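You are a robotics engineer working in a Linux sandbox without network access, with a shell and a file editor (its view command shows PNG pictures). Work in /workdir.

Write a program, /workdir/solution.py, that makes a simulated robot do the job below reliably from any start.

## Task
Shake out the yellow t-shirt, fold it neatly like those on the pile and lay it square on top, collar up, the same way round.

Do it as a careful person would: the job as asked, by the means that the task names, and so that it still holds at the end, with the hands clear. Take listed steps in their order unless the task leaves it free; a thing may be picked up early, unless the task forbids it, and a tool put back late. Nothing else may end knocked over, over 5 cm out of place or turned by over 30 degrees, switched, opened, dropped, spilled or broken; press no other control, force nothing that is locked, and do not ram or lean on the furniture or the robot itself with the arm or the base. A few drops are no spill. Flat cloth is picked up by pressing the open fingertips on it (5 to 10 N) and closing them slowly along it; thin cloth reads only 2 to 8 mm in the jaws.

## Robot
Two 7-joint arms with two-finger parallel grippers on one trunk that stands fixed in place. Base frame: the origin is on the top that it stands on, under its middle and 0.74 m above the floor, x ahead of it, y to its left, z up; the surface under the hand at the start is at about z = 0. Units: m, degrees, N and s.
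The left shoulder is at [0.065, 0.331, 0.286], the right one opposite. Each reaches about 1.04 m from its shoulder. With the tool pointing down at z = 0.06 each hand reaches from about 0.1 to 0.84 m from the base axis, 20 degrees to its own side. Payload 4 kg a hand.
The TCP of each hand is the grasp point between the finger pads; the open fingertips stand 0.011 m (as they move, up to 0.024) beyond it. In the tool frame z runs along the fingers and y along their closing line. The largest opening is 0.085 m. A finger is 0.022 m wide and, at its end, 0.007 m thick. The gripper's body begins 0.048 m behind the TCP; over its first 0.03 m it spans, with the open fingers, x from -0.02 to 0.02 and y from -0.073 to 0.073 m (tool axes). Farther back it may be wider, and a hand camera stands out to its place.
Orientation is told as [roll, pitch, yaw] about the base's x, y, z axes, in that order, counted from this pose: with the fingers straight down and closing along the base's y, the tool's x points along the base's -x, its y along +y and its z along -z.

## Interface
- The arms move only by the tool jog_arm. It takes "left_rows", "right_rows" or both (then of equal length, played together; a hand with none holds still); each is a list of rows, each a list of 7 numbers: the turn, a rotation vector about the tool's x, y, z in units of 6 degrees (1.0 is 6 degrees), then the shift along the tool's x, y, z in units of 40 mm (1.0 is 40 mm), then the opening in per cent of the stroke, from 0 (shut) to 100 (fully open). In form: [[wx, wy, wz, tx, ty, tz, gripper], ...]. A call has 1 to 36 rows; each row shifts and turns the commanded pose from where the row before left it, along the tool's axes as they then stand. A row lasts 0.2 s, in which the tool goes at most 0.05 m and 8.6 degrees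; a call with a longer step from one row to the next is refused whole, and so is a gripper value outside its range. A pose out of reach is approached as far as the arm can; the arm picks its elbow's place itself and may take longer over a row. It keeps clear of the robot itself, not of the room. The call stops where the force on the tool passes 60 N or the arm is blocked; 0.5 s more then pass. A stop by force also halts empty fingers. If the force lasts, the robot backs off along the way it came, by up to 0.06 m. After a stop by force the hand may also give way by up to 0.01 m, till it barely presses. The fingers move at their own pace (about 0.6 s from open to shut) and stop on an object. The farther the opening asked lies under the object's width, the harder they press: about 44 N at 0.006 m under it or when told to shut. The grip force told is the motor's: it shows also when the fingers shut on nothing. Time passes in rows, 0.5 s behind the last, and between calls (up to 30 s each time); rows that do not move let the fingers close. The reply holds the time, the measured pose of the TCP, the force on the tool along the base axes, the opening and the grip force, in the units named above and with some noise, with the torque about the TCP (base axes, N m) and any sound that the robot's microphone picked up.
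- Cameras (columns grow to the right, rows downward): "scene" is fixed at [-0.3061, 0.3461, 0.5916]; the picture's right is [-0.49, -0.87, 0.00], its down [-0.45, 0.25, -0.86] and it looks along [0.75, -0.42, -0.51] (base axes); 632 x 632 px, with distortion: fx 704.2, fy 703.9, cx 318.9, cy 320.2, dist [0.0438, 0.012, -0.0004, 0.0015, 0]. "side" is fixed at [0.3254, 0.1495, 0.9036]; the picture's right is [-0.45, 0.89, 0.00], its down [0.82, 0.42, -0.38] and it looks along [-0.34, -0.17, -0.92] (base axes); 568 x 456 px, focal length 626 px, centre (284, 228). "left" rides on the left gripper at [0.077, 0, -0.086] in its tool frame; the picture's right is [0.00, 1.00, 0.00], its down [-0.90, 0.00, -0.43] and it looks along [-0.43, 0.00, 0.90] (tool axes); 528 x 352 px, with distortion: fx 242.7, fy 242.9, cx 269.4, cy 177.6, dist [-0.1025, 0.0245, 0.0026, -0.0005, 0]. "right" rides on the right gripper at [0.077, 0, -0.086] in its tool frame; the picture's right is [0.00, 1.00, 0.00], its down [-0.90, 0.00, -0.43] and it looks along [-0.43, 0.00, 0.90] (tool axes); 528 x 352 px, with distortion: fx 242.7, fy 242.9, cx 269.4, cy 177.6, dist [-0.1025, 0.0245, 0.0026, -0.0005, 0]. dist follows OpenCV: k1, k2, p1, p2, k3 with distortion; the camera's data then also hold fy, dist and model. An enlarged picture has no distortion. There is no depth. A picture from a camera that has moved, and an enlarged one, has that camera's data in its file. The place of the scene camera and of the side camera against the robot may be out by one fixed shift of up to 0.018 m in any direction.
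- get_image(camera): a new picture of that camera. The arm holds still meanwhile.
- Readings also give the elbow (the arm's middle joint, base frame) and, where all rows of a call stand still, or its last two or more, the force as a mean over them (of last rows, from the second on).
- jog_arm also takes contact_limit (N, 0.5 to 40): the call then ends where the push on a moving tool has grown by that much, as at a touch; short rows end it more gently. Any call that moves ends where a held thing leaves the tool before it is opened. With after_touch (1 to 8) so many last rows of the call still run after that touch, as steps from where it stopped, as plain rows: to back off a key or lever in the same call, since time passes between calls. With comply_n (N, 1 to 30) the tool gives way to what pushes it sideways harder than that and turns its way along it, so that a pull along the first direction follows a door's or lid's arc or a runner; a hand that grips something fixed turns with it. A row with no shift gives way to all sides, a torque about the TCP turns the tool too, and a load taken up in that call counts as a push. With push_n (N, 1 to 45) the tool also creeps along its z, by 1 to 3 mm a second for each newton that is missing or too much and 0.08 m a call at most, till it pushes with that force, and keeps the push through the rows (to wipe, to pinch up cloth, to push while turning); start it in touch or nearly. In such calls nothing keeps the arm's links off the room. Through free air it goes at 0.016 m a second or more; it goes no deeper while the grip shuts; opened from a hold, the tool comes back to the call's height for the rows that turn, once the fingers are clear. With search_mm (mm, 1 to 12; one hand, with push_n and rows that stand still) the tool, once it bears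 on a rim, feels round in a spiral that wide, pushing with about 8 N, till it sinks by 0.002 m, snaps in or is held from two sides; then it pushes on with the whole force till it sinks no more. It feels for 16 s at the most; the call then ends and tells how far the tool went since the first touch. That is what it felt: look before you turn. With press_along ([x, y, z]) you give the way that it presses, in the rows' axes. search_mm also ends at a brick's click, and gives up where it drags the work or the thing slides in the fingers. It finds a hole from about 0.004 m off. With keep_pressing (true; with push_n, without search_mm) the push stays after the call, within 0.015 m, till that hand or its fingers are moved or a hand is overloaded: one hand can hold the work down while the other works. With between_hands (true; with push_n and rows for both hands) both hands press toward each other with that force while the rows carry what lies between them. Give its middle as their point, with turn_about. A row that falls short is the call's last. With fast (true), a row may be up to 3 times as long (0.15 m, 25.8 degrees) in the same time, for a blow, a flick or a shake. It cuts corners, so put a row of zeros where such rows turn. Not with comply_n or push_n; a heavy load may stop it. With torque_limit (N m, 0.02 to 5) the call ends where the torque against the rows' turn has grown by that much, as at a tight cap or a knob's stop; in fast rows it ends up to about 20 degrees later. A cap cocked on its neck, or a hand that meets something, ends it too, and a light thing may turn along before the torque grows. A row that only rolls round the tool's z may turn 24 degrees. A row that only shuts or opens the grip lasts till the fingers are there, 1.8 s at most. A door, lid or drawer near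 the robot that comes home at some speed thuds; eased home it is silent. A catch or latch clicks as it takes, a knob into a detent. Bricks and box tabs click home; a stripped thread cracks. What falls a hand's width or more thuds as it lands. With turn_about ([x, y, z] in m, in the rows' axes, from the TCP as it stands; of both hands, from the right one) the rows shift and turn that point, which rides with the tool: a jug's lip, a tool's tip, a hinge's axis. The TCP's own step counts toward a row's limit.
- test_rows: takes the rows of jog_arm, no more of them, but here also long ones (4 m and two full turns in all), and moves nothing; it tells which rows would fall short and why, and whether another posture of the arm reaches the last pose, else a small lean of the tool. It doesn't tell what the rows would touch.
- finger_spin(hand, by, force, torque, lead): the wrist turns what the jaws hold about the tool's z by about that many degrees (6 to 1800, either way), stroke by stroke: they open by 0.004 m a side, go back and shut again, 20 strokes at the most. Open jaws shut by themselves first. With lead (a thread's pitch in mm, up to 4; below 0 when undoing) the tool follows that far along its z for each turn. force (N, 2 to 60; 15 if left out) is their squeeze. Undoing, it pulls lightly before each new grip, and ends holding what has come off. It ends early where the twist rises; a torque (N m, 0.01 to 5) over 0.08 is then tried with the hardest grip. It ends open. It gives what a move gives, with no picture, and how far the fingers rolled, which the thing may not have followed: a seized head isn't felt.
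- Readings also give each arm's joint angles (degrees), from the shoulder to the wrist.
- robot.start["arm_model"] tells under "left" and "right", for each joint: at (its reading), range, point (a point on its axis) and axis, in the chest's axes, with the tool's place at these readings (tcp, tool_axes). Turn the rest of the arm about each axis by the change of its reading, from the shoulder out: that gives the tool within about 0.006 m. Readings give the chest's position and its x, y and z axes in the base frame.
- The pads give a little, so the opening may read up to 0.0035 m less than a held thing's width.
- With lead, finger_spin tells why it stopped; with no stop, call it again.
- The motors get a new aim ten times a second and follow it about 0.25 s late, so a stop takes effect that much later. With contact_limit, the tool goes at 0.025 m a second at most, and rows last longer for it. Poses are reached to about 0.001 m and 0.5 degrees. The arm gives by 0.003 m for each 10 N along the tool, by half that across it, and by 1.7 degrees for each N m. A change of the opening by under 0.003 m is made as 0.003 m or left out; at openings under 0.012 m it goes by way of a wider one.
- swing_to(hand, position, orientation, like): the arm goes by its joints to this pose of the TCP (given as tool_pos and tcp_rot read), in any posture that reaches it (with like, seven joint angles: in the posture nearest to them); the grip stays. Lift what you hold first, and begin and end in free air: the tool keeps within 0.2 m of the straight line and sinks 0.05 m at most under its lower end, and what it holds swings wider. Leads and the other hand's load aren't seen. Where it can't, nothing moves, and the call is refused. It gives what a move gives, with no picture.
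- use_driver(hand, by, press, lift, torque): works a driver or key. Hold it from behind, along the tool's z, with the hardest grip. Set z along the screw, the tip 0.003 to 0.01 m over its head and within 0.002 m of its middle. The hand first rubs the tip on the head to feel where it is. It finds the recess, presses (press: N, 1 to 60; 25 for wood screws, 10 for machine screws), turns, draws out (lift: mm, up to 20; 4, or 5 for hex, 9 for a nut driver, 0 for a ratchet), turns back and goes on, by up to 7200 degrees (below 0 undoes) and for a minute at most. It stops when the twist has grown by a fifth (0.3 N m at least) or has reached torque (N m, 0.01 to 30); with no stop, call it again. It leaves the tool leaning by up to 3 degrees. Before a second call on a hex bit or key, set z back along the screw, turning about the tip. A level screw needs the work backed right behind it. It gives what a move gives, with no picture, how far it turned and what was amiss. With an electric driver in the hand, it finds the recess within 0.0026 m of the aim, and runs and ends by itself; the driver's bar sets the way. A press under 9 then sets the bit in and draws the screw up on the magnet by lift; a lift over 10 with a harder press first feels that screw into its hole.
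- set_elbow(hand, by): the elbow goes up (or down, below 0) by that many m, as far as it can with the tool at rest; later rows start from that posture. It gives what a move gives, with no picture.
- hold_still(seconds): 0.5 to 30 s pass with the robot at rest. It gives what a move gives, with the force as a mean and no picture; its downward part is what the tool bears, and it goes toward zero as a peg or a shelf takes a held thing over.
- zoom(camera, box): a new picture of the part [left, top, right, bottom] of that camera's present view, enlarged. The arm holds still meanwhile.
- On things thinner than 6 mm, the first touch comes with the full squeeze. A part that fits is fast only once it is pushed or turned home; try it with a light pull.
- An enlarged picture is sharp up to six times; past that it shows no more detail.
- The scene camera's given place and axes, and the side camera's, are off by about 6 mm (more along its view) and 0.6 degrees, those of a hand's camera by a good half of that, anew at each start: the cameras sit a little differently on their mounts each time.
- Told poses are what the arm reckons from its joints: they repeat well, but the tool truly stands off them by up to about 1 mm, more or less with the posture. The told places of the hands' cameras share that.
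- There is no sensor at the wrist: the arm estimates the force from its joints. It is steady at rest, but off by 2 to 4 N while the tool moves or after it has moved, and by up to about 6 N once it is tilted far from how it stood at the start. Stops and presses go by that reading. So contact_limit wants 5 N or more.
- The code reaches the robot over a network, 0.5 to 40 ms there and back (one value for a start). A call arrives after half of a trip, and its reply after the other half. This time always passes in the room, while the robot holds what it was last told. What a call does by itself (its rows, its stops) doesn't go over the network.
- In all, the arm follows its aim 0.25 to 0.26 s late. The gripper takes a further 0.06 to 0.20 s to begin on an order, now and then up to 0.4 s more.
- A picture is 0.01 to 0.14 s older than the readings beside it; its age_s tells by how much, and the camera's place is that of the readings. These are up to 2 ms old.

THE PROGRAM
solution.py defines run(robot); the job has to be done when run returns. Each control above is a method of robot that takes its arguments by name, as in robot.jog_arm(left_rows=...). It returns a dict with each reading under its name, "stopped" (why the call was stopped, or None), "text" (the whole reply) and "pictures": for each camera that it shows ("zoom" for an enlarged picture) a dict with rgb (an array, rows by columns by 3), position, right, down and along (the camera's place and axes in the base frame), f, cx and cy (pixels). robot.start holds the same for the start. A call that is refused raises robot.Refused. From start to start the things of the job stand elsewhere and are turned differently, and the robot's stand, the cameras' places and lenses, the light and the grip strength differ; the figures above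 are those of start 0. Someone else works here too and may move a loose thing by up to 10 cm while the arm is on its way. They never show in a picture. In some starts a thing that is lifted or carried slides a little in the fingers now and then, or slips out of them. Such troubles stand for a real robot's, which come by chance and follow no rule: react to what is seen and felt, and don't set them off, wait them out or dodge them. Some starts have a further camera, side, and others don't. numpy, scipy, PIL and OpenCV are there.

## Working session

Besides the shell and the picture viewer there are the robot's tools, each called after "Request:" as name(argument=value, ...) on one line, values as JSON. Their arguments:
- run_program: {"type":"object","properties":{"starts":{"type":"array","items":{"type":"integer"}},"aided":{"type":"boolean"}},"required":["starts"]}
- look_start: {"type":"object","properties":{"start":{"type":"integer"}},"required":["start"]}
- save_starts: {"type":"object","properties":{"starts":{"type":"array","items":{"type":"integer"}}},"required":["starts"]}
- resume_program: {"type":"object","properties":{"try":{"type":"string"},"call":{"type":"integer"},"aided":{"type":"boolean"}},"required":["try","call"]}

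Start 0 reads:
t: 0.0
left_tool_pos: [0.2651, 0.2673, 0.3699]
left_tcp_rot: [-0.1, 0.0, 0.1]
left_wrist_force: [0.0, 0.0, 0.0]
left_torque: [0.0, 0.0, 0.0]
left_grip_width: 0.0853
left_grip_force: 0.1
left_joint angles: [81.1, -22.9, 39.6, 107.5, 14.3, 90.4, 136.3]
left_elbow: [0.0418, 0.4891, 0.6751]
right_tool_pos: [0.3753, -0.0208, 0.3403]
right_tcp_rot: [-0.1, 0.1, 0.0]
right_wrist_force: [0.0, 0.0, 0.0]
right_torque: [0.0, 0.0, 0.0]
right_grip_width: 0.0853
right_grip_force: 0.1
right_joint angles: [44.3, 18.0, 0.1, 78.6, -0.1, 83.6, 135.8]
right_elbow: [0.1571, -0.243, 0.686]
chest position: [0.0, 0.0001, 0.2858]
chest axes: [[1.0, 0.0002, 0.0], [-0.0002, 1.0, 0.0], [0.0, 0.0, 1.0]]
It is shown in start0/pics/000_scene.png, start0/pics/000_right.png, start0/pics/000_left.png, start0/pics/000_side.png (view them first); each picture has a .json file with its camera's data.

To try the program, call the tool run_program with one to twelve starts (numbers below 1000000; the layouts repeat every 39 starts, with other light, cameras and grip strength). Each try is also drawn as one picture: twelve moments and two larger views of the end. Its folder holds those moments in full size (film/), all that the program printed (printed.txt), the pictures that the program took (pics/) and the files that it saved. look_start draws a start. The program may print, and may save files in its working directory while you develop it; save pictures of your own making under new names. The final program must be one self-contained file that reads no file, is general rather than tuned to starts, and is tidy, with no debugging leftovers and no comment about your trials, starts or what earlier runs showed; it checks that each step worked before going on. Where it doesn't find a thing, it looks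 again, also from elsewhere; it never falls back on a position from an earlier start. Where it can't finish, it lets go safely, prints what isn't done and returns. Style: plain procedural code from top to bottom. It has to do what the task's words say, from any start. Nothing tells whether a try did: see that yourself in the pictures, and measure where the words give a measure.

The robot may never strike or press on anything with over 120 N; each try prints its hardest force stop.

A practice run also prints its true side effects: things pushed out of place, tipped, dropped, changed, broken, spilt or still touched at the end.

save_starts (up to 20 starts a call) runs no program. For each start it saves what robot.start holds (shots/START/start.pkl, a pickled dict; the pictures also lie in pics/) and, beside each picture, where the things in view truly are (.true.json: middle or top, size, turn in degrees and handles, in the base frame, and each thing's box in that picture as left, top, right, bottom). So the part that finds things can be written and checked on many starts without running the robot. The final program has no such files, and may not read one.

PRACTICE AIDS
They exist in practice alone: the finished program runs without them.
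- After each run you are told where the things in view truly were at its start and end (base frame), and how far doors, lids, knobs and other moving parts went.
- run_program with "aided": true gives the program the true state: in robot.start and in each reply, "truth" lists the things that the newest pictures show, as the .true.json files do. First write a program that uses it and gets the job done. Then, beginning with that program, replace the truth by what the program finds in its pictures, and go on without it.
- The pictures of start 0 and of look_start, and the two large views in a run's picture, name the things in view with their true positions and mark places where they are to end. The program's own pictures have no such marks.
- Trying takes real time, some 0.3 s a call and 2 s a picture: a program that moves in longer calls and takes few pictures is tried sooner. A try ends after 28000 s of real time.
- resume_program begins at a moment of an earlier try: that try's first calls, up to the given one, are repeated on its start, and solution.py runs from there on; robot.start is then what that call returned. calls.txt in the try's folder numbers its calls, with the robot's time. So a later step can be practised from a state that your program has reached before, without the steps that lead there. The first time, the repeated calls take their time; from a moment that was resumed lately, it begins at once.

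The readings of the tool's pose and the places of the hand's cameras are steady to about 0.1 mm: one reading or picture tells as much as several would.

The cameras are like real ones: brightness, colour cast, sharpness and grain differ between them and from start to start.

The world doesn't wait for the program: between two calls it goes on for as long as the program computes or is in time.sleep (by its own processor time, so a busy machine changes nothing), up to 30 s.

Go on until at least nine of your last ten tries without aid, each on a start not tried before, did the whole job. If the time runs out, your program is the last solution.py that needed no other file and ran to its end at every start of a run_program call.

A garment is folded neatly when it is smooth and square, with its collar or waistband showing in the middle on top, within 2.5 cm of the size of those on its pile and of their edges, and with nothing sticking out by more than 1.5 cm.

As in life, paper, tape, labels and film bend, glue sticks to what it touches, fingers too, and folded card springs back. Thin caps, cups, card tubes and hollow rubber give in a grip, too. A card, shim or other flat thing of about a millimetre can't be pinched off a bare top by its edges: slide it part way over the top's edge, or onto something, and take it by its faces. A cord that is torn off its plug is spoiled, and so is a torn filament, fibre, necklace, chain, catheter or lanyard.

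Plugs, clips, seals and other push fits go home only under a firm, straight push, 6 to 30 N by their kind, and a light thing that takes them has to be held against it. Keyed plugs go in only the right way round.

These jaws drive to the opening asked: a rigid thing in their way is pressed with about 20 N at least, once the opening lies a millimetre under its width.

```bash
cd /workdir && ls -laR . | head -50 && cat start0/pics/*.json && nproc && free -g && python3 -c "import cv2, numpy, scipy, sys; print(cv2.__version__, numpy.__version__, scipy.__version__, sys.version)"; pip list 2>/dev/null | head -80
```

```text
.:
total 16
drwxr-xr-x  4 agent agent 4096 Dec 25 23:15 .
drwxr-xr-x 22 root  root  4096 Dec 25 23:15 ..
drwxr-xr-x  2 agent agent 4096 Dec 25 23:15 pics
drwxr-xr-x  3 agent agent 4096 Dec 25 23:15 start0

./pics:
total 8
drwxr-xr-x 2 agent agent 4096 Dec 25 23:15 .
drwxr-xr-x 4 agent agent 4096 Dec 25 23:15 ..

./start0:
total 12
drwxr-xr-x 3 agent agent 4096 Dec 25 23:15 .
drwxr-xr-x 4 agent agent 4096 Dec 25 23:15 ..
drwxr-xr-x 2 agent agent 4096 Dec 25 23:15 pics

./start0/pics:
total 1296
drwxr-xr-x 2 agent agent   4096 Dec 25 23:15 .
drwxr-xr-x 3 agent agent   4096 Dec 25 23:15 ..
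-rw-r--r-- 1 agent agent    276 Jan  1  1970 000_left.json
-rw-r--r-- 1 agent agent 228962 Jan  1  1970 000_left.png
-rw-r--r-- 1 agent agent    277 Jan  1  1970 000_right.json
-rw-r--r-- 1 agent agent 243188 Jan  1  1970 000_right.png
-rw-r--r-- 1 agent agent    277 Jan  1  1970 000_scene.json
-rw-r--r-- 1 agent agent 506189 Jan  1  1970 000_scene.png
-rw-r--r-- 1 agent agent    198 Jan  1  1970 000_side.json
-rw-r--r-- 1 agent agent 318643 Jan  1  1970 000_side.png
{"position": [0.1892, 0.2679, 0.4555], "right": [-0.0023, 1.0, -0.0021], "down": [0.9019, 0.0029, 0.4319], "along": [0.4319, -0.0009, -0.9019], "f": 242.7, "cx": 269.4, "cy": 177.6, "fy": 242.9, "dist": [-0.1025, 0.0245, 0.0026, -0.0005, 0], "model": "radial", "age_s": 0.023}{"position": [0.2986, -0.0196, 0.4268], "right": [-0.0006, 1.0, -0.0016], "down": [0.9032, 0.0012, 0.4293], "along": [0.4293, -0.0012, -0.9032], "f": 242.7, "cx": 269.4, "cy": 177.6, "fy": 242.9, "dist": [-0.1025, 0.0245, 0.0026, -0.0005, 0], "model": "radial", "age_s": 0.042}{"position": [-0.3061, 0.3461, 0.5916], "right": [-0.4867, -0.8736, 0.0], "down": [-0.4477, 0.2494, -0.8587], "along": [0.7502, -0.4179, -0.5124], "f": 704.2, "cx": 318.9, "cy": 320.2, "fy": 703.9, "dist": [0.0438, 0.012, -0.0004, 0.0015, 0], "model": "radial", "age_s": 0.093}{"position": [0.3254, 0.1495, 0.9036], "right": [-0.4523, 0.8919, 0.0], "down": [0.8248, 0.4183, -0.3804], "along": [-0.3393, -0.1721, -0.9248], "f": 626.4, "cx": 284.0, "cy": 228.0, "age_s": 0.035}2
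               total        used        free      shared  buff/cache   available
Mem:               3           0           3           0           0           3
Swap:              0           0           0
4.12.0 2.3.5 1.16.1 3.13.15 (main, Aug  5 2026, 12:25:43) [GCC 15.3.0]
```

View /workdir/start0/pics/000_scene.png

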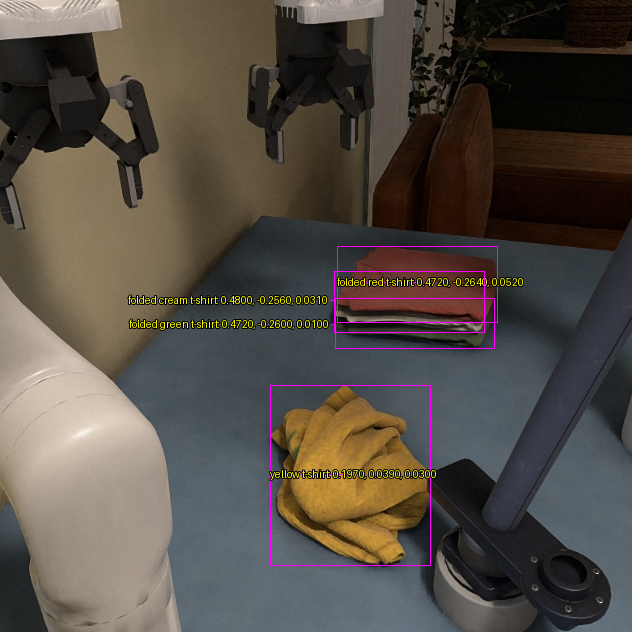

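View /workdir/start0/pics/000_right.png

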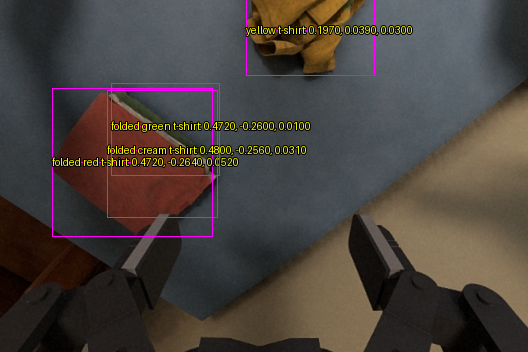

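View /workdir/start0/pics/000_left.png

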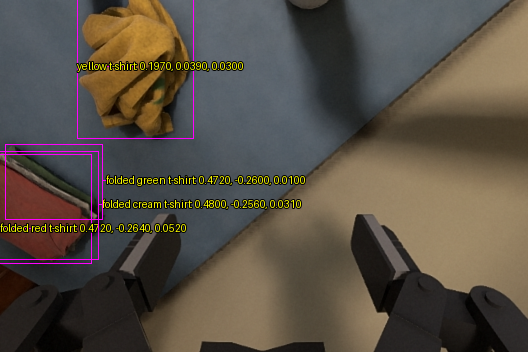

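View /workdir/start0/pics/000_side.png

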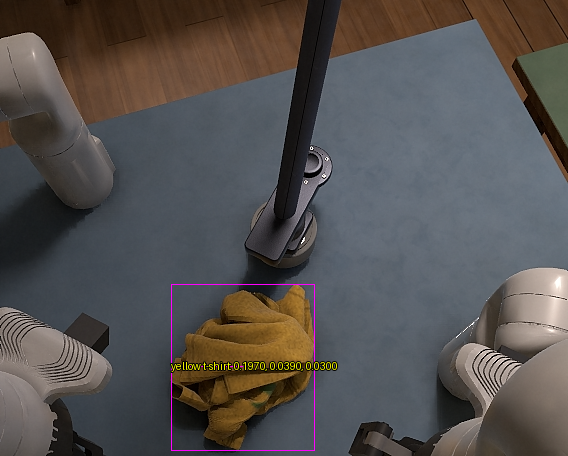

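Request:
save_starts(starts=[0,1,2,3,4,5,6,7,8,9,10,11,12,13,14,15,16,17,18,19])

```text
shots/0: start.pkl, pics/000_scene.true.json, pics/000_right.true.json, pics/000_left.true.json, pics/000_side.true.json
shots/1: start.pkl, pics/000_scene.true.json, pics/000_right.true.json, pics/000_left.true.json, pics/000_side.true.json
shots/2: start.pkl, pics/000_scene.true.json, pics/000_right.true.json, pics/000_left.true.json, pics/000_side.true.json
shots/3: start.pkl, pics/000_scene.true.json, pics/000_right.true.json, pics/000_left.true.json, pics/000_side.true.json
shots/4: start.pkl, pics/000_scene.true.json, pics/000_right.true.json, pics/000_left.true.json, pics/000_side.true.json
shots/5: start.pkl, pics/000_scene.true.json, pics/000_right.true.json, pics/000_left.true.json, pics/000_side.true.json
shots/6: start.pkl, pics/000_scene.true.json, pics/000_right.true.json, pics/000_left.true.json, pics/000_side.true.json
shots/7: start.pkl, pics/000_scene.true.json, pics/000_right.true.json, pics/000_left.true.json, pics/000_side.true.json
shots/8: start.pkl, pics/000_scene.true.json, pics/000_right.true.json, pics/000_left.true.json, pics/000_side.true.json
shots/9: start.pkl, pics/000_scene.true.json, pics/000_right.true.json, pics/000_left.true.json, pics/000_side.true.json
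shots/10: start.pkl, pics/000_scene.true.json, pics/000_right.true.json, pics/000_left.true.json, pics/000_side.true.json
shots/11: start.pkl, pics/000_scene.true.json, pics/000_right.true.json, pics/000_left.true.json, pics/000_side.true.json
shots/12: start.pkl, pics/000_scene.true.json, pics/000_right.true.json, pics/000_left.true.json, pics/000_side.true.json
shots/13: start.pkl, pics/000_scene.true.json, pics/000_right.true.json, pics/000_left.true.json, pics/000_side.true.json
shots/14: start.pkl, pics/000_scene.true.json, pics/000_right.true.json, pics/000_left.true.json, pics/000_side.true.json
shots/15: start.pkl, pics/000_scene.true.json, pics/000_right.true.json, pics/000_left.true.json, pics/000_side.true.json
shots/16: start.pkl, pics/000_scene.true.json, pics/000_right.true.json, pics/000_left.true.json, pics/000_side.true.json
shots/17: start.pkl, pics/000_scene.true.json, pics/000_right.true.json, pics/000_left.true.json, pics/000_side.true.json
shots/18: start.pkl, pics/000_scene.true.json, pics/000_right.true.json, pics/000_left.true.json, pics/000_side.true.json
shots/19: start.pkl, pics/000_scene.true.json, pics/000_right.true.json, pics/000_left.true.json, pics/000_side.true.json
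```

Request:
look_start(start=1)

```text
t: 0.0
left_tool_pos: [0.4669, 0.2773, 0.3673]
left_tcp_rot: [0.1, -0.1, -0.4]
left_wrist_force: [0.0, 0.0, 0.0]
left_torque: [0.0, 0.0, 0.0]
left_grip_width: 0.0852
left_grip_force: 0.1
left_joint angles: [-34.3, 24.1, -64.8, 78.8, 21.8, 90.3, 152.1]
left_elbow: [0.1921, 0.4309, 0.672]
right_tool_pos: [0.4461, -0.1126, 0.2901]
right_tcp_rot: [0.1, 0.0, 0.0]
right_wrist_force: [0.0, 0.0, 0.0]
right_torque: [0.0, 0.0, 0.0]
right_grip_width: 0.0852
right_grip_force: 0.1
right_joint angles: [6.9, 22.8, -32.9, 85.1, 12.5, 75.8, 139.2]
right_elbow: [0.2192, -0.3172, 0.675]
chest position: [-0.0001, 0.0001, 0.2859]
chest axes: [[1.0, -0.0004, 0.0], [0.0004, 1.0, 0.0], [0.0, 0.0, 1.0]]
pictures: runs/002_start1/pics/000_scene.png, runs/002_start1/pics/000_right.png, runs/002_start1/pics/000_left.png, runs/002_start1/pics/000_side.png
```

Request:
save_starts(starts=[20,21,22,23,24,25,26,27,28,29,30,31,32,33,34,35,36,37,38])

```text
shots/20: start.pkl, pics/000_scene.true.json, pics/000_right.true.json, pics/000_left.true.json, pics/000_side.true.json
shots/21: start.pkl, pics/000_scene.true.json, pics/000_right.true.json, pics/000_left.true.json, pics/000_side.true.json
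shots/22: start.pkl, pics/000_scene.true.json, pics/000_right.true.json, pics/000_left.true.json, pics/000_side.true.json
shots/23: start.pkl, pics/000_scene.true.json, pics/000_right.true.json, pics/000_left.true.json, pics/000_side.true.json
shots/24: start.pkl, pics/000_scene.true.json, pics/000_right.true.json, pics/000_left.true.json, pics/000_side.true.json
shots/25: start.pkl, pics/000_scene.true.json, pics/000_right.true.json, pics/000_left.true.json, pics/000_side.true.json
shots/26: start.pkl, pics/000_scene.true.json, pics/000_right.true.json, pics/000_left.true.json, pics/000_side.true.json
shots/27: start.pkl, pics/000_scene.true.json, pics/000_right.true.json, pics/000_left.true.json, pics/000_side.true.json
shots/28: start.pkl, pics/000_scene.true.json, pics/000_right.true.json, pics/000_left.true.json, pics/000_side.true.json
shots/29: start.pkl, pics/000_scene.true.json, pics/000_right.true.json, pics/000_left.true.json, pics/000_side.true.json
shots/30: start.pkl, pics/000_scene.true.json, pics/000_right.true.json, pics/000_left.true.json, pics/000_side.true.json
shots/31: start.pkl, pics/000_scene.true.json, pics/000_right.true.json, pics/000_left.true.json, pics/000_side.true.json
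shots/32: start.pkl, pics/000_scene.true.json, pics/000_right.true.json, pics/000_left.true.json, pics/000_side.true.json
shots/33: start.pkl, pics/000_scene.true.json, pics/000_right.true.json, pics/000_left.true.json, pics/000_side.true.json
shots/34: start.pkl, pics/000_scene.true.json, pics/000_right.true.json, pics/000_left.true.json, pics/000_side.true.json
shots/35: start.pkl, pics/000_scene.true.json, pics/000_right.true.json, pics/000_left.true.json, pics/000_side.true.json
shots/36: start.pkl, pics/000_scene.true.json, pics/000_right.true.json, pics/000_left.true.json, pics/000_side.true.json
shots/37: start.pkl, pics/000_scene.true.json, pics/000_right.true.json, pics/000_left.true.json, pics/000_side.true.json
shots/38: start.pkl, pics/000_scene.true.json, pics/000_right.true.json, pics/000_left.true.json, pics/000_side.true.json
```

```bash
cd /workdir && ls -R shots/0 runs; cat shots/0/pics/*.true.json; python3 -c "
import pickle
d=pickle.load(open('shots/0/start.pkl','rb'))
for k,v in d.items():
    if k=='pictures':
        for c,p in v.items(): print(c,{a:(b.shape if a=='rgb' else b) for a,b in p.items()})
    else: print(k,':',v)
"
```

```text
runs:
002_start1

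runs/002_start1:
pics

runs/002_start1/pics:
000_left.json
000_left.png
000_right.json
000_right.png
000_scene.json
000_scene.png
000_side.json
000_side.png

shots/0:
pics
start.pkl

shots/0/pics:
000_left.json
000_left.png
000_left.true.json
000_right.json
000_right.png
000_right.true.json
000_scene.json
000_scene.png
000_scene.true.json
000_side.json
000_side.png
000_side.true.json
{"time_s": 0.0, "things": [{"name": "yellow t-shirt", "centre": [0.197, 0.039, 0.03], "corners": [[0.259, -0.048, 0.013], [0.307, 0.086, 0.006], [0.132, 0.115, 0.009], [0.064, 0.051, 0.015]], "top_z": 0.088, "own_corners": [[0.125, 0.004, 0.002], [0.208, 0.01, 0.005], [0.244, -0.034, 0.001], [0.097, 0.071, 0.001]], "lies_open": 0.18, "neck": [0.288, 0.085, 0.009], "box": [77, -11, 193, 138]}, {"name": "folded red t-shirt", "centre": [0.472, -0.264, 0.052], "size": [0.215, 0.244, 0.021], "yaw": -45.0, "tilt": 0, "foot_top_z": [0.041, 0.062], "box": [-4, 154, 91, 263]}, {"name": "folded cream t-shirt", "centre": [0.48, -0.256, 0.031], "size": [0.215, 0.244, 0.021], "yaw": -44.0, "tilt": 0, "foot_top_z": [0.019, 0.043], "box": [-3, 151, 98, 259]}, {"name": "folded green t-shirt", "centre": [0.472, -0.26, 0.01], "size": [0.215, 0.244, 0.021], "yaw": -46.0, "tilt": 0, "foot_top_z": [-0.002, 0.022], "box": [5, 144, 102, 219]}]}{"time_s": 0.0, "things": [{"name": "yellow t-shirt", "centre": [0.197, 0.039, 0.03], "corners": [[0.259, -0.048, 0.013], [0.307, 0.086, 0.006], [0.132, 0.115, 0.009], [0.064, 0.051, 0.015]], "top_z": 0.088, "own_corners": [[0.125, 0.004, 0.002], [0.208, 0.01, 0.005], [0.244, -0.034, 0.001], [0.097, 0.071, 0.001]], "lies_open": 0.18, "neck": [0.288, 0.085, 0.009], "box": [246, -13, 374, 75]}, {"name": "folded red t-shirt", "centre": [0.472, -0.264, 0.052], "size": [0.215, 0.244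, 0.021], "yaw": -45.0, "tilt": 0, "foot_top_z": [0.041, 0.062], "box": [52, 88, 212, 236]}, {"name": "folded cream t-shirt", "centre": [0.48, -0.256, 0.031], "size": [0.215, 0.244, 0.021], "yaw": -44.0, "tilt": 0, "foot_top_z": [0.019, 0.043], "box": [107, 90, 217, 217]}, {"name": "folded green t-shirt", "centre": [0.472, -0.26, 0.01], "size": [0.215, 0.244, 0.021], "yaw": -46.0, "tilt": 0, "foot_top_z": [-0.002, 0.022], "box": [111, 83, 219, 175]}]}{"time_s": 0.0, "things": [{"name": "yellow t-shirt", "centre": [0.197, 0.039, 0.03], "corners": [[0.259, -0.048, 0.013], [0.307, 0.086, 0.006], [0.132, 0.115, 0.009], [0.064, 0.051, 0.015]], "top_z": 0.088, "own_corners": [[0.125, 0.004, 0.002], [0.208, 0.01, 0.005], [0.244, -0.034, 0.001], [0.097, 0.071, 0.001]], "lies_open": 0.18, "neck": [0.288, 0.085, 0.009], "box": [270, 385, 430, 565]}, {"name": "folded red t-shirt", "centre": [0.472, -0.264, 0.052], "size": [0.215, 0.244, 0.021], "yaw": -45.0, "tilt": 0, "foot_top_z": [0.041, 0.062], "box": [337, 246, 497, 322]}, {"name": "folded cream t-shirt", "centre": [0.48, -0.256, 0.031], "size": [0.215, 0.244, 0.021], "yaw": -44.0, "tilt": 0, "foot_top_z": [0.019, 0.043], "box": [334, 271, 484, 332]}, {"name": "folded green t-shirt", "centre": [0.472, -0.26, 0.01], "size": [0.215, 0.244, 0.021], "yaw": -46.0, "tilt": 0, "foot_top_z": [-0.002, 0.022], "box": [335, 298, 494, 348]}]}{"time_s": 0.0, "things": [{"name": "yellow t-shirt", "centre": [0.197, 0.039, 0.03], "corners": [[0.259, -0.048, 0.013], [0.307, 0.086, 0.006], [0.132, 0.115, 0.009], [0.064, 0.051, 0.015]], "top_z": 0.088, "own_corners": [[0.125, 0.004, 0.002], [0.208, 0.01, 0.005], [0.244, -0.034, 0.001], [0.097, 0.071, 0.001]], "lies_open": 0.18, "neck": [0.288, 0.085, 0.009], "box": [171, 284, 314, 450]}, {"name":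 "folded red t-shirt", "centre": [0.472, -0.264, 0.052], "size": [0.215, 0.244, 0.021], "yaw": -45.0, "tilt": 0, "foot_top_z": [0.041, 0.062]}, {"name": "folded cream t-shirt", "centre": [0.48, -0.256, 0.031], "size": [0.215, 0.244, 0.021], "yaw": -44.0, "tilt": 0, "foot_top_z": [0.019, 0.043]}, {"name": "folded green t-shirt", "centre": [0.472, -0.26, 0.01], "size": [0.215, 0.244, 0.021], "yaw": -46.0, "tilt": 0, "foot_top_z": [-0.002, 0.022]}]}stopped : None
text : t: 0.0
left_tool_pos: [0.2651, 0.2673, 0.3699]
left_tcp_rot: [-0.1, 0.0, 0.1]
left_wrist_force: [0.0, 0.0, 0.0]
left_torque: [0.0, 0.0, 0.0]
left_grip_width: 0.0853
left_grip_force: 0.1
left_joint angles: [81.1, -22.9, 39.6, 107.5, 14.3, 90.4, 136.3]
left_elbow: [0.0418, 0.4891, 0.6751]
right_tool_pos: [0.3753, -0.0208, 0.3403]
right_tcp_rot: [-0.1, 0.1, 0.0]
right_wrist_force: [0.0, 0.0, 0.0]
right_torque: [0.0, 0.0, 0.0]
right_grip_width: 0.0853
right_grip_force: 0.1
right_joint angles: [44.3, 18.0, 0.1, 78.6, -0.1, 83.6, 135.8]
right_elbow: [0.1571, -0.243, 0.686]
chest position: [0.0, 0.0001, 0.2858]
chest axes: [[1.0, 0.0002, 0.0], [-0.0002, 1.0, 0.0], [0.0, 0.0, 1.0]]
t : 0.0
left_tool_pos : [0.2651, 0.2673, 0.3699]
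left_tcp_rot : [-0.1, 0.0, 0.1]
left_wrist_force : [0.0, 0.0, 0.0]
left_torque : [0.0, 0.0, 0.0]
left_grip_width : 0.0853
left_grip_force : 0.1
left_joint angles : [81.1, -22.9, 39.6, 107.5, 14.3, 90.4, 136.3]
left_elbow : [0.0418, 0.4891, 0.6751]
right_tool_pos : [0.3753, -0.0208, 0.3403]
right_tcp_rot : [-0.1, 0.1, 0.0]
right_wrist_force : [0.0, 0.0, 0.0]
right_torque : [0.0, 0.0, 0.0]
right_grip_width : 0.0853
right_grip_force : 0.1
right_joint angles : [44.3, 18.0, 0.1, 78.6, -0.1, 83.6, 135.8]
right_elbow : [0.1571, -0.243, 0.686]
chest position : [0.0, 0.0001, 0.2858]
chest axes : [[1.0, 0.0002, 0.0], [-0.0002, 1.0, 0.0], [0.0, 0.0, 1.0]]
scene {'position': array([-0.3061,  0.3461,  0.5916]), 'right': array([-0.4867, -0.8736,  0.    ]), 'down': array([-0.4477,  0.2494, -0.8587]), 'along': array([ 0.7502, -0.4179, -0.5124]), 'f': 704.2, 'cx': 318.9, 'cy': 320.2, 'fy': 703.9, 'dist': array([ 0.0438,  0.012 , -0.0004,  0.0015,  0.    ]), 'model': 'radial', 'age_s': 0.093, 'rgb': (632, 632, 3)}
right {'position': array([ 0.2986, -0.0196,  0.4268]), 'right': array([-6.0e-04,  1.0e+00, -1.6e-03]), 'down': array([0.9032, 0.0012, 0.4293]), 'along': array([ 0.4293, -0.0012, -0.9032]), 'f': 242.7, 'cx': 269.4, 'cy': 177.6, 'fy': 242.9, 'dist': array([-0.1025,  0.0245,  0.0026, -0.0005,  0.    ]), 'model': 'radial', 'age_s': 0.042, 'rgb': (352, 528, 3)}
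left {'position': array([0.1892, 0.2679, 0.4555]), 'right': array([-0.0023,  1.    , -0.0021]), 'down': array([0.9019, 0.0029, 0.4319]), 'along': array([ 4.319e-01, -9.000e-04, -9.019e-01]), 'f': 242.7, 'cx': 269.4, 'cy': 177.6, 'fy': 242.9, 'dist': array([-0.1025,  0.0245,  0.0026, -0.0005,  0.    ]), 'model': 'radial', 'age_s': 0.023, 'rgb': (352, 528, 3)}
side {'position': array([0.3254, 0.1495, 0.9036]), 'right': array([-0.4523,  0.8919,  0.    ]), 'down': array([ 0.8248,  0.4183, -0.3804]), 'along': array([-0.3393, -0.1721, -0.9248]), 'f': 626.4, 'cx': 284.0, 'cy': 228.0, 'age_s': 0.035, 'rgb': (456, 568, 3)}
arm_model : {'left': {'at': [81.07, -22.91, 39.59, 107.53, 14.33, 90.4, 136.3], 'range': [[-175.0, 175.0], [-126.0, 126.0], [-175.0, 175.0], [2.0, 145.0], [-175.0, 175.0], [-117.0, 117.0], [-175.0, 175.0]], 'point': [[0.06, 0.33, -0.1283], [0.0653, 0.3308, 0.0], [0.0589, 0.4127, 0.1938], [0.0419, 0.4892, 0.3892], [0.1884, 0.3409, 0.3926], [0.265, 0.2676, 0.3935], [0.265, 0.2672, 0.226]], 'axis': [[0.0, 0.0, -1.0], [0.9879, 0.1553, 0.0], [-0.0604, 0.3846, 0.9211], [0.6702, 0.6995, -0.2481], [0.7236, -0.6902, 0.0086], [0.6902, 0.7236, -0.0006], [0.0007, -0.0016, -1.0]], 'slides': [False, False, False, False, False, False, False], 'tcp': [0.2651, 0.267, 0.084], 'tool_axes': [[-1.0, -0.001, -0.0007], [-0.001, 1.0, -0.0016], [0.0007, -0.0016, -1.0]]}, 'right': {'at': [44.28, 18.0, 0.07, 78.58, -0.07, 83.57, 135.76], 'range': [[-175.0, 175.0], [-126.0, 126.0], [-175.0, 175.0], [2.0, 145.0], [-175.0, 175.0], [-117.0, 117.0], [-175.0, 175.0]], 'point': [[0.06, -0.33, -0.1283], [0.0638, -0.3338, 0.0], [0.1148, -0.293, 0.2001], [0.1569, -0.243, 0.4002], [0.3008, -0.0941, 0.3763], [0.3762, -0.0206, 0.3641], [0.3756, -0.0207, 0.1967]], 'axis': [[0.0, 0.0, 1.0], [-0.6982, 0.7159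, 0.0], [-0.2213, -0.2158, -0.951], [-0.6973, 0.7168, -0.0004], [-0.7121, -0.6927, 0.1147], [-0.6972, 0.7169, 0.0009], [0.0025, 0.0012, 1.0]], 'slides': [False, False, False, False, False, False, False], 'tcp': [0.3753, -0.0208, 0.0546], 'tool_axes': [[-1.0, 0.0007, 0.0025], [0.0007, 1.0, -0.0012], [-0.0025, -0.0012, -1.0]]}}
```

```bash
cd /workdir && mkdir -p dev v && cat > dev/mont.py <<'E'
import pickle,json,numpy as np,cv2
for cam in ['scene']:
  for part in range(2):
    ims=[]
    for s in range(part*20,min(39,part*20+20)):
        d=pickle.load(open(f'shots/{s}/start.pkl','rb'))
        im=d['pictures'][cam]['rgb']
        h,w=im.shape[:2]; k=380/max(h,w)
        im=cv2.resize(im,None,fx=k,fy=k,interpolation=cv2.INTER_AREA)
        c=np.zeros((380,380,3),np.uint8); c[:im.shape[0],:im.shape[1]]=im
        cv2.putText(c,str(s),(5,25),0,0.9,(255,0,255),2)
        ims.append(c)
    while len(ims)%5: ims.append(np.zeros_like(ims[0]))
    M=np.vstack([np.hstack(ims[i:i+5]) for i in range(0,len(ims),5)])
    cv2.imwrite(f'v/m_{cam}{part}.png',M[:,:,::-1])
for s in range(39):
    d=pickle.load(open(f'shots/{s}/start.pkl','rb'))
    things={}
    for c in d['pictures']:
        for t in json.load(open(f'shots/{s}/pics/000_{c}.true.json'))['things']: things[t['name']]=t
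    print(s,list(d['pictures']),d['left_tool_pos'],d['right_tool_pos'],d['chest position'],d['pictures']['scene']['position'],d['pictures']['scene']['rgb'].shape, d['pictures']['left']['rgb'].shape,d['pictures']['left']['f'])
    for n,t in things.items(): print('     ',n,t['centre'],t.get('size'),t.get('yaw'),t.get('lies_open'),t.get('top_z'))
E
python3 dev/mont.py
```

```text
0 ['scene', 'right', 'left', 'side'] [0.2651, 0.2673, 0.3699] [0.3753, -0.0208, 0.3403] [0.0, 0.0001, 0.2858] [-0.3061  0.3461  0.5916] (632, 632, 3) (352, 528, 3) 242.7
      yellow t-shirt [0.197, 0.039, 0.03] None None 0.18 0.088
      folded red t-shirt [0.472, -0.264, 0.052] [0.215, 0.244, 0.021] -45.0 None None
      folded cream t-shirt [0.48, -0.256, 0.031] [0.215, 0.244, 0.021] -44.0 None None
      folded green t-shirt [0.472, -0.26, 0.01] [0.215, 0.244, 0.021] -46.0 None None
1 ['scene', 'right', 'left', 'side'] [0.4669, 0.2773, 0.3673] [0.4461, -0.1126, 0.2901] [-0.0001, 0.0001, 0.2859] [-0.2048 -0.7314  0.7376] (632, 632, 3) (352, 528, 3) 242.7
      yellow t-shirt [0.316, 0.133, 0.03] None None 0.18 0.088
      folded red t-shirt [0.297, -0.37, 0.052] [0.215, 0.244, 0.021] -90.0 None None
      folded cream t-shirt [0.308, -0.371, 0.031] [0.215, 0.244, 0.021] -89.0 None None
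      folded green t-shirt [0.299, -0.368, 0.01] [0.215, 0.244, 0.021] -91.0 None None
2 ['scene', 'right', 'left', 'side'] [0.474, 0.2657, 0.2632] [0.4435, -0.1207, 0.2751] [0.0, -0.0, 0.2857] [-0.2363  0.4238  1.0481] (632, 632, 3) (352, 528, 3) 242.7
      yellow t-shirt [0.389, 0.078, 0.03] None None 0.18 0.088
      folded red t-shirt [0.297, -0.37, 0.052] [0.215, 0.244, 0.021] -90.0 None None
      folded cream t-shirt [0.308, -0.371, 0.031] [0.215, 0.244, 0.021] -89.0 None None
      folded green t-shirt [0.299, -0.368, 0.01] [0.215, 0.244, 0.021] -91.0 None None
3 ['scene', 'right', 'left', 'side'] [0.5251, 0.4652, 0.2757] [0.3747, -0.0356, 0.307] [0.0, 0.0, 0.2859] [-0.5354  0.6033  0.8471] (632, 632, 3) (352, 528, 3) 242.7
      yellow t-shirt [0.251, 0.087, 0.03] None None 0.17 0.088
      short white candle [0.782, 0.725, 0.063] [0.021, 0.021, 0.114] -135.0 None None
4 ['scene', 'right', 'left', 'side'] [0.4654, 0.4205, 0.2842] [0.3762, -0.0101, 0.2728] [-0.0, -0.0001, 0.2858] [-0.0316  0.7116  1.0556] (632, 632, 3) (352, 528, 3) 242.7
      yellow t-shirt [0.378, 0.223, 0.03] None None 0.17 0.088
      folded red t-shirt [0.347, -0.27, 0.052] [0.215, 0.244, 0.021] -90.0 None None
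      folded cream t-shirt [0.358, -0.271, 0.031] [0.215, 0.244, 0.021] -89.0 None None
      folded green t-shirt [0.35, -0.268, 0.01] [0.215, 0.244, 0.021] -91.0 None None
5 ['scene', 'right', 'left', 'side'] [0.4391, 0.1363, 0.2608] [0.455, -0.2976, 0.2856] [-0.0, 0.0002, 0.2859] [ 0.9182 -0.5242  1.0265] (632, 632, 3) (352, 528, 3) 242.7
      yellow t-shirt [0.368, -0.081, 0.03] None None 0.18 0.088
      folded red t-shirt [0.613, -0.405, 0.052] [0.215, 0.244, 0.021] -45.0 None None
      folded cream t-shirt [0.622, -0.397, 0.031] [0.215, 0.244, 0.021] -44.0 None None
      folded green t-shirt [0.613, -0.401, 0.01] [0.215, 0.244, 0.021] -46.0 None None
6 ['scene', 'right', 'left', 'side'] [0.4453, 0.1128, 0.2997] [0.5439, -0.3957, 0.2719] [-0.0001, -0.0, 0.2857] [ 0.9022 -0.5036  0.6859] (632, 632, 3) (352, 528, 3) 242.7
      yellow t-shirt [0.373, -0.054, 0.03] None None 0.18 0.088
      folded red t-shirt [0.613, -0.405, 0.052] [0.215, 0.244, 0.021] -45.0 None None
      folded cream t-shirt [0.622, -0.397, 0.031] [0.215, 0.244, 0.021] -44.0 None None
      folded green t-shirt [0.613, -0.401, 0.01] [0.215, 0.244, 0.021] -46.0 None None
7 ['scene', 'right', 'left', 'side'] [0.4321, 0.1568, 0.307] [0.4404, -0.1327, 0.2936] [-0.0001, 0.0001, 0.2858] [-0.0409  0.4109  0.721 ] (632, 632, 3) (352, 528, 3) 242.7
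      yellow t-shirt [0.206, -0.028, 0.03] None None 0.17 0.088
      folded red t-shirt [0.542, -0.335, 0.052] [0.215, 0.244, 0.021] -45.0 None None
      folded cream t-shirt [0.551, -0.327, 0.031] [0.215, 0.244, 0.021] -44.0 None None
      folded green t-shirt [0.542, -0.331, 0.01] [0.215, 0.244, 0.021] -46.0 None None
8 ['scene', 'right', 'left', 'side'] [0.4536, 0.3645, 0.3022] [0.3764, 0.0006, 0.3532] [0.0002, 0.0, 0.2859] [ 0.325  -0.401   0.5801] (632, 632, 3) (352, 528, 3) 242.7
      yellow t-shirt [0.394, 0.146, 0.03] None None 0.18 0.088
      folded red t-shirt [0.297, -0.32, 0.052] [0.215, 0.244, 0.021] -90.0 None None
9 ['scene', 'right', 'left', 'side'] [0.4512, -0.0892, 0.2672] [0.2617, -0.2699, 0.3672] [0.0001, 0.0, 0.2857] [-0.0543 -0.3537  0.7782] (632, 632, 3) (352, 528, 3) 242.7
      yellow t-shirt [0.263, -0.144, 0.03] None None 0.18 0.088
10 ['scene', 'right', 'left', 'side'] [0.4646, 0.3762, 0.3048] [0.455, -0.067, 0.2895] [0.0001, -0.0002, 0.286] [0.4137 0.7235 0.643 ] (632, 632, 3) (352, 528, 3) 242.7
      yellow t-shirt [0.314, 0.099, 0.03] None None 0.18 0.088
      folded red t-shirt [0.297, -0.37, 0.052] [0.215, 0.244, 0.021] -90.0 None None
      folded cream t-shirt [0.308, -0.371, 0.031] [0.215, 0.244, 0.021] -89.0 None None
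      folded green t-shirt [0.299, -0.368, 0.01] [0.215, 0.244, 0.021] -91.0 None None
11 ['scene', 'right', 'left', 'side'] [0.4712, 0.4226, 0.3654] [0.3756, -0.0203, 0.3406] [-0.0001, -0.0001, 0.2857] [0.3049 0.7859 0.6626] (632, 632, 3) (352, 528, 3) 242.7
      yellow t-shirt [0.401, 0.138, 0.03] None None 0.18 0.088
      folded red t-shirt [0.347, -0.32, 0.052] [0.215, 0.244, 0.021] -90.0 None None
      folded cream t-shirt [0.358, -0.321, 0.031] [0.215, 0.244, 0.021] -89.0 None None
      folded green t-shirt [0.35, -0.318, 0.01] [0.215, 0.244, 0.021] -91.0 None None
12 ['scene', 'right', 'left', 'side'] [0.2764, 0.3678, 0.3228] [0.3764, 0.0021, 0.3554] [-0.0001, -0.0, 0.286] [ 0.737  -0.1282  0.6882] (632, 632, 3) (352, 528, 3) 242.7
      yellow t-shirt [0.105, 0.184, 0.03] None None 0.18 0.088
      folded red t-shirt [0.436, -0.158, 0.052] [0.215, 0.244, 0.021] -45.0 None None
      folded cream t-shirt [0.445, -0.15, 0.031] [0.215, 0.244, 0.021] -44.0 None None
      folded green t-shirt [0.436, -0.154, 0.01] [0.215, 0.244, 0.021] -46.0 None None
13 ['scene', 'right', 'left', 'side'] [0.4416, 0.3173, 0.3536] [0.3745, -0.0366, 0.2793] [0.0001, -0.0002, 0.2859] [-0.1118  0.4319  0.6902] (632, 632, 3) (352, 528, 3) 242.7
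      yellow t-shirt [0.367, 0.113, 0.03] None None 0.18 0.088
      folded red t-shirt [0.347, -0.32, 0.052] [0.215, 0.244, 0.021] -90.0 None None
      folded cream t-shirt [0.358, -0.321, 0.031] [0.215, 0.244, 0.021] -89.0 None None
      folded green t-shirt [0.35, -0.318, 0.01] [0.215, 0.244, 0.021] -91.0 None None
14 ['scene', 'right', 'left', 'side'] [0.431, 0.1607, 0.3299] [0.4226, -0.1822, 0.3286] [0.0, -0.0001, 0.2858] [ 0.4306 -0.5606  0.6711] (632, 632, 3) (352, 528, 3) 242.7
      yellow t-shirt [0.266, -0.048, 0.03] None None 0.18 0.088
      folded red t-shirt [0.542, -0.335, 0.052] [0.215, 0.244, 0.021] -45.0 None None
      folded cream t-shirt [0.551, -0.327, 0.031] [0.215, 0.244, 0.021] -44.0 None None
      folded green t-shirt [0.542, -0.331, 0.01] [0.215, 0.244, 0.021] -46.0 None None
15 ['scene', 'right', 'left', 'side'] [0.5396, 0.0636, 0.2887] [0.4267, -0.3371, 0.2713] [0.0001, -0.0001, 0.2858] [ 0.8124 -0.4092  0.7043] (632, 632, 3) (352, 528, 3) 242.7
      yellow t-shirt [0.323, -0.081, 0.03] None None 0.18 0.088
      folded red t-shirt [0.613, -0.405, 0.052] [0.215, 0.244, 0.021] -45.0 None None
      folded cream t-shirt [0.622, -0.397, 0.031] [0.215, 0.244, 0.021] -44.0 None None
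      folded green t-shirt [0.613, -0.401, 0.01] [0.215, 0.244, 0.021] -46.0 None None
16 ['scene', 'right', 'left', 'side'] [0.4959, 0.222, 0.2914] [0.4282, -0.1677, 0.3679] [0.0002, 0.0, 0.2858] [ 0.8898 -0.3104  0.6111] (632, 632, 3) (352, 528, 3) 242.7
      yellow t-shirt [0.359, 0.048, 0.03] None None 0.18 0.088
      folded red t-shirt [0.613, -0.335, 0.052] [0.215, 0.244, 0.021] -45.0 None None
      folded cream t-shirt [0.622, -0.327, 0.031] [0.215, 0.244, 0.021] -44.0 None None
      folded green t-shirt [0.613, -0.331, 0.01] [0.215, 0.244, 0.021] -46.0 None None
17 ['scene', 'right', 'left', 'side'] [0.5416, 0.0375, 0.3038] [0.4178, -0.3472, 0.3011] [0.0001, 0.0, 0.2859] [-0.1682 -0.4044  0.6571] (632, 632, 3) (352, 528, 3) 242.7
      yellow t-shirt [0.291, -0.123, 0.03] None None 0.18 0.088
      folded red t-shirt [0.542, -0.405, 0.052] [0.215, 0.244, 0.021] -45.0 None None
      folded cream t-shirt [0.551, -0.397, 0.031] [0.215, 0.244, 0.021] -44.0 None None
      folded green t-shirt [0.542, -0.401, 0.01] [0.215, 0.244, 0.021] -46.0 None None
18 ['scene', 'right', 'left', 'side'] [0.5061, 0.3705, 0.3477] [0.4529, -0.0823, 0.3184] [-0.0, -0.0001, 0.2859] [ 0.7628 -0.032   0.7871] (632, 632, 3) (352, 528, 3) 242.7
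      yellow t-shirt [0.279, 0.113, 0.03] None None 0.18 0.088
      folded red t-shirt [0.72, 0.047, 0.052] [0.215, 0.244, 0.021] 0.0 None None
      folded cream t-shirt [0.721, 0.058, 0.031] [0.215, 0.244, 0.021] 1.0 None None
      folded green t-shirt [0.717, 0.049, 0.01] [0.215, 0.244, 0.021] -1.0 None None
19 ['scene', 'right', 'left', 'side'] [0.4415, 0.4447, 0.3686] [0.3761, 0.0001, 0.3574] [-0.0, -0.0001, 0.2858] [-0.1622  0.9993  0.8397] (632, 632, 3) (352, 528, 3) 242.7
      yellow t-shirt [0.366, 0.17, 0.03] None None 0.18 0.088
      folded red t-shirt [0.297, -0.27, 0.052] [0.215, 0.244, 0.021] -90.0 None None
      folded cream t-shirt [0.308, -0.271, 0.031] [0.215, 0.244, 0.021] -89.0 None None
      folded green t-shirt [0.3, -0.268, 0.01] [0.215, 0.244, 0.021] -91.0 None None
20 ['scene', 'right', 'left', 'side'] [0.4451, 0.1162, 0.3046] [0.4664, -0.2796, 0.2925] [0.0001, 0.0, 0.2858] [ 0.8426 -0.272   0.7275] (632, 632, 3) (352, 528, 3) 242.7
      yellow t-shirt [0.283, -0.082, 0.03] None None 0.18 0.088
      folded red t-shirt [0.613, -0.405, 0.052] [0.215, 0.244, 0.021] -45.0 None None
      folded cream t-shirt [0.622, -0.397, 0.031] [0.215, 0.244, 0.021] -44.0 None None
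      folded green t-shirt [0.613, -0.401, 0.01] [0.215, 0.244, 0.021] -46.0 None None
21 ['scene', 'right', 'left', 'side'] [0.4551, 0.0675, 0.3702] [0.4599, -0.2887, 0.3264] [0.0001, 0.0, 0.2859] [ 0.3111 -0.6973  0.6169] (632, 632, 3) (352, 528, 3) 242.7
      yellow t-shirt [0.26, -0.082, 0.03] None None 0.18 0.088
      folded red t-shirt [0.542, -0.405, 0.052] [0.215, 0.244, 0.021] -45.0 None None
      folded cream t-shirt [0.551, -0.397, 0.031] [0.215, 0.244, 0.021] -44.0 None None
      folded green t-shirt [0.542, -0.401, 0.01] [0.215, 0.244, 0.021] -46.0 None None
22 ['scene', 'right', 'left', 'side'] [0.402, 0.2233, 0.3268] [0.4257, -0.1724, 0.3596] [-0.0001, 0.0, 0.2858] [0.0206 0.4077 0.7753] (632, 632, 3) (352, 528, 3) 242.7
      yellow t-shirt [0.393, 0.069, 0.03] None None 0.18 0.088
      folded red t-shirt [0.297, -0.42, 0.052] [0.215, 0.244, 0.021] -90.0 None None
      folded cream t-shirt [0.308, -0.421, 0.031] [0.215, 0.244, 0.021] -89.0 None None
      folded green t-shirt [0.3, -0.417, 0.01] [0.215, 0.244, 0.021] -91.0 None None
23 ['scene', 'right', 'left', 'side'] [0.4042, 0.2181, 0.3134] [0.3675, -0.0804, 0.3561] [0.0001, 0.0001, 0.2857] [0.0491 0.2856 0.7239] (632, 632, 3) (352, 528, 3) 242.7
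      yellow t-shirt [0.501, 0.077, 0.03] None None 0.18 0.088
24 ['scene', 'right', 'left', 'side'] [0.4317, 0.1579, 0.2689] [0.419, -0.1906, 0.3203] [-0.0, 0.0001, 0.2858] [-0.0053  0.3545  0.6839] (632, 632, 3) (352, 528, 3) 242.7
      yellow t-shirt [0.418, 0.046, 0.03] None None 0.18 0.088
      folded red t-shirt [0.347, -0.42, 0.052] [0.215, 0.244, 0.021] -90.0 None None
      folded cream t-shirt [0.358, -0.421, 0.031] [0.215, 0.244, 0.021] -89.0 None None
      folded green t-shirt [0.349, -0.418, 0.01] [0.215, 0.244, 0.021] -91.0 None None
25 ['scene', 'right', 'left', 'side'] [0.5022, 0.3824, 0.2741] [0.3762, -0.004, 0.3518] [-0.0002, 0.0, 0.2858] [-0.0741  0.6896  1.0302] (632, 632, 3) (352, 528, 3) 242.7
      yellow t-shirt [0.444, 0.117, 0.03] None None 0.18 0.088
      folded red t-shirt [0.347, -0.32, 0.052] [0.215, 0.244, 0.021] -90.0 None None
26 ['scene', 'right', 'left', 'side'] [0.5328, 0.4295, 0.2834] [0.4539, -0.0736, 0.2782] [0.0, -0.0, 0.2859] [-0.3697  0.4885  1.0189] (632, 632, 3) (352, 528, 3) 242.7
      yellow t-shirt [0.298, 0.184, 0.03] None None 0.18 0.088
      folded red t-shirt [0.297, -0.32, 0.052] [0.215, 0.244, 0.021] -90.0 None None
      folded cream t-shirt [0.308, -0.321, 0.031] [0.215, 0.244, 0.021] -89.0 None None
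      folded green t-shirt [0.3, -0.318, 0.01] [0.215, 0.244, 0.021] -91.0 None None
27 ['scene', 'right', 'left', 'side'] [0.46, -0.0074, 0.3708] [0.3174, -0.333, 0.3399] [-0.0001, -0.0, 0.2858] [ 0.7852 -0.315   0.6926] (632, 632, 3) (352, 528, 3) 242.7
      yellow t-shirt [0.263, -0.068, 0.03] None None 0.17 0.088
28 ['scene', 'right', 'left', 'side'] [0.4091, 0.2105, 0.3525] [0.3618, -0.1026, 0.355] [-0.0, 0.0, 0.2857] [-0.0878 -0.4092  0.5375] (632, 632, 3) (352, 528, 3) 242.7
      yellow t-shirt [0.39, -0.003, 0.03] None None 0.18 0.088
29 ['scene', 'right', 'left', 'side'] [0.451, 0.3812, 0.2671] [0.3764, -0.0134, 0.3018] [-0.0, 0.0001, 0.2858] [-0.2804  1.1673  1.1057] (632, 632, 3) (352, 528, 3) 242.7
      yellow t-shirt [0.387, 0.123, 0.03] None None 0.18 0.088
      folded red t-shirt [0.297, -0.32, 0.052] [0.215, 0.244, 0.021] -90.0 None None
      folded cream t-shirt [0.308, -0.321, 0.031] [0.215, 0.244, 0.021] -89.0 None None
      folded green t-shirt [0.3, -0.317, 0.01] [0.215, 0.244, 0.021] -91.0 None None
30 ['scene', 'right', 'left', 'side'] [0.5054, 0.372, 0.284] [0.3684, -0.0772, 0.3212] [0.0, 0.0001, 0.2858] [1.1147 0.076  0.9298] (632, 632, 3) (352, 528, 3) 242.7
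      yellow t-shirt [0.362, 0.081, 0.03] None None 0.17 0.088
31 ['scene', 'right', 'left', 'side'] [0.4554, 0.2975, 0.2996] [0.3722, -0.0549, 0.347] [0.0002, -0.0001, 0.2857] [0.3172 0.6583 0.6418] (632, 632, 3) (352, 528, 3) 242.7
      yellow t-shirt [0.378, 0.132, 0.03] None None 0.18 0.088
      folded red t-shirt [0.297, -0.37, 0.052] [0.215, 0.244, 0.021] -90.0 None None
32 ['scene', 'right', 'left', 'side'] [0.4379, 0.4868, 0.2615] [0.3761, -0.007, 0.3119] [-0.0001, 0.0, 0.2858] [0.2055 0.7224 0.7223] (632, 632, 3) (352, 528, 3) 242.7
      yellow t-shirt [0.438, 0.204, 0.03] None None 0.18 0.088
      folded red t-shirt [0.347, -0.27, 0.052] [0.215, 0.244, 0.021] -90.0 None None
      folded cream t-shirt [0.358, -0.271, 0.031] [0.215, 0.244, 0.021] -89.0 None None
      folded green t-shirt [0.35, -0.268, 0.01] [0.215, 0.244, 0.021] -91.0 None None
33 ['scene', 'right', 'left', 'side'] [0.422, 0.1833, 0.3386] [0.4326, -0.1555, 0.3238] [0.0001, 0.0001, 0.2857] [ 0.0253 -0.3288  0.7191] (632, 632, 3) (352, 528, 3) 242.7
      yellow t-shirt [0.451, 0.044, 0.03] None None 0.18 0.088
      folded red t-shirt [0.347, -0.42, 0.052] [0.215, 0.244, 0.021] -90.0 None None
      folded cream t-shirt [0.358, -0.421, 0.031] [0.215, 0.244, 0.021] -89.0 None None
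      folded green t-shirt [0.35, -0.417, 0.01] [0.215, 0.244, 0.021] -91.0 None None
34 ['scene', 'right', 'left', 'side'] [0.4393, 0.4406, 0.2649] [0.3739, -0.0441, 0.3003] [-0.0001, -0.0001, 0.2857] [ 0.5338 -0.295   0.6635] (632, 632, 3) (352, 528, 3) 242.7
      yellow t-shirt [0.357, 0.156, 0.03] None None 0.18 0.088
      folded red t-shirt [0.347, -0.32, 0.052] [0.215, 0.244, 0.021] -90.0 None None
      folded cream t-shirt [0.358, -0.321, 0.031] [0.215, 0.244, 0.021] -89.0 None None
      folded green t-shirt [0.35, -0.317, 0.01] [0.215, 0.244, 0.021] -91.0 None None
35 ['scene', 'right', 'left', 'side'] [0.4092, 0.2084, 0.3426] [0.4425, -0.1247, 0.2907] [-0.0001, 0.0001, 0.2857] [ 0.0385 -0.2956  0.7276] (632, 632, 3) (352, 528, 3) 242.7
      yellow t-shirt [0.42, 0.054, 0.03] None None 0.18 0.088
      folded red t-shirt [0.347, -0.42, 0.052] [0.215, 0.244, 0.021] -90.0 None None
      folded cream t-shirt [0.358, -0.421, 0.031] [0.215, 0.244, 0.021] -89.0 None None
      folded green t-shirt [0.35, -0.417, 0.01] [0.215, 0.244, 0.021] -91.0 None None
36 ['scene', 'right', 'left', 'side'] [0.4277, 0.1691, 0.2816] [0.432, -0.1571, 0.36] [-0.0001, 0.0001, 0.286] [-0.0455  0.3525  0.7494] (632, 632, 3) (352, 528, 3) 242.7
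      yellow t-shirt [0.275, 0.074, 0.03] None None 0.18 0.088
      folded red t-shirt [0.542, -0.335, 0.052] [0.215, 0.244, 0.021] -45.0 None None
      folded cream t-shirt [0.551, -0.327, 0.031] [0.215, 0.244, 0.021] -44.0 None None
      folded green t-shirt [0.542, -0.331, 0.01] [0.215, 0.244, 0.021] -46.0 None None
37 ['scene', 'right', 'left', 'side'] [0.4199, 0.1877, 0.2993] [0.4252, -0.175, 0.3552] [0.0001, -0.0, 0.2857] [ 0.1829 -0.5861  0.5583] (632, 632, 3) (352, 528, 3) 242.7
      yellow t-shirt [0.435, 0.026, 0.03] None None 0.18 0.088
      folded red t-shirt [0.347, -0.42, 0.052] [0.215, 0.244, 0.021] -90.0 None None
      folded cream t-shirt [0.358, -0.421, 0.031] [0.215, 0.244, 0.021] -89.0 None None
      folded green t-shirt [0.35, -0.417, 0.01] [0.215, 0.244, 0.021] -91.0 None None
38 ['scene', 'right', 'left', 'side'] [0.4222, 0.1819, 0.2672] [0.4919, -0.2321, 0.2747] [0.0001, -0.0001, 0.2859] [ 0.9414 -0.2875  0.6087] (632, 632, 3) (352, 528, 3) 242.7
      yellow t-shirt [0.294, -0.014, 0.03] None None 0.18 0.088
      folded red t-shirt [0.613, -0.335, 0.052] [0.215, 0.244, 0.021] -45.0 None None
      folded cream t-shirt [0.622, -0.327, 0.031] [0.215, 0.244, 0.021] -44.0 None None
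      folded green t-shirt [0.613, -0.331, 0.01] [0.215, 0.244, 0.021] -46.0 None None
```

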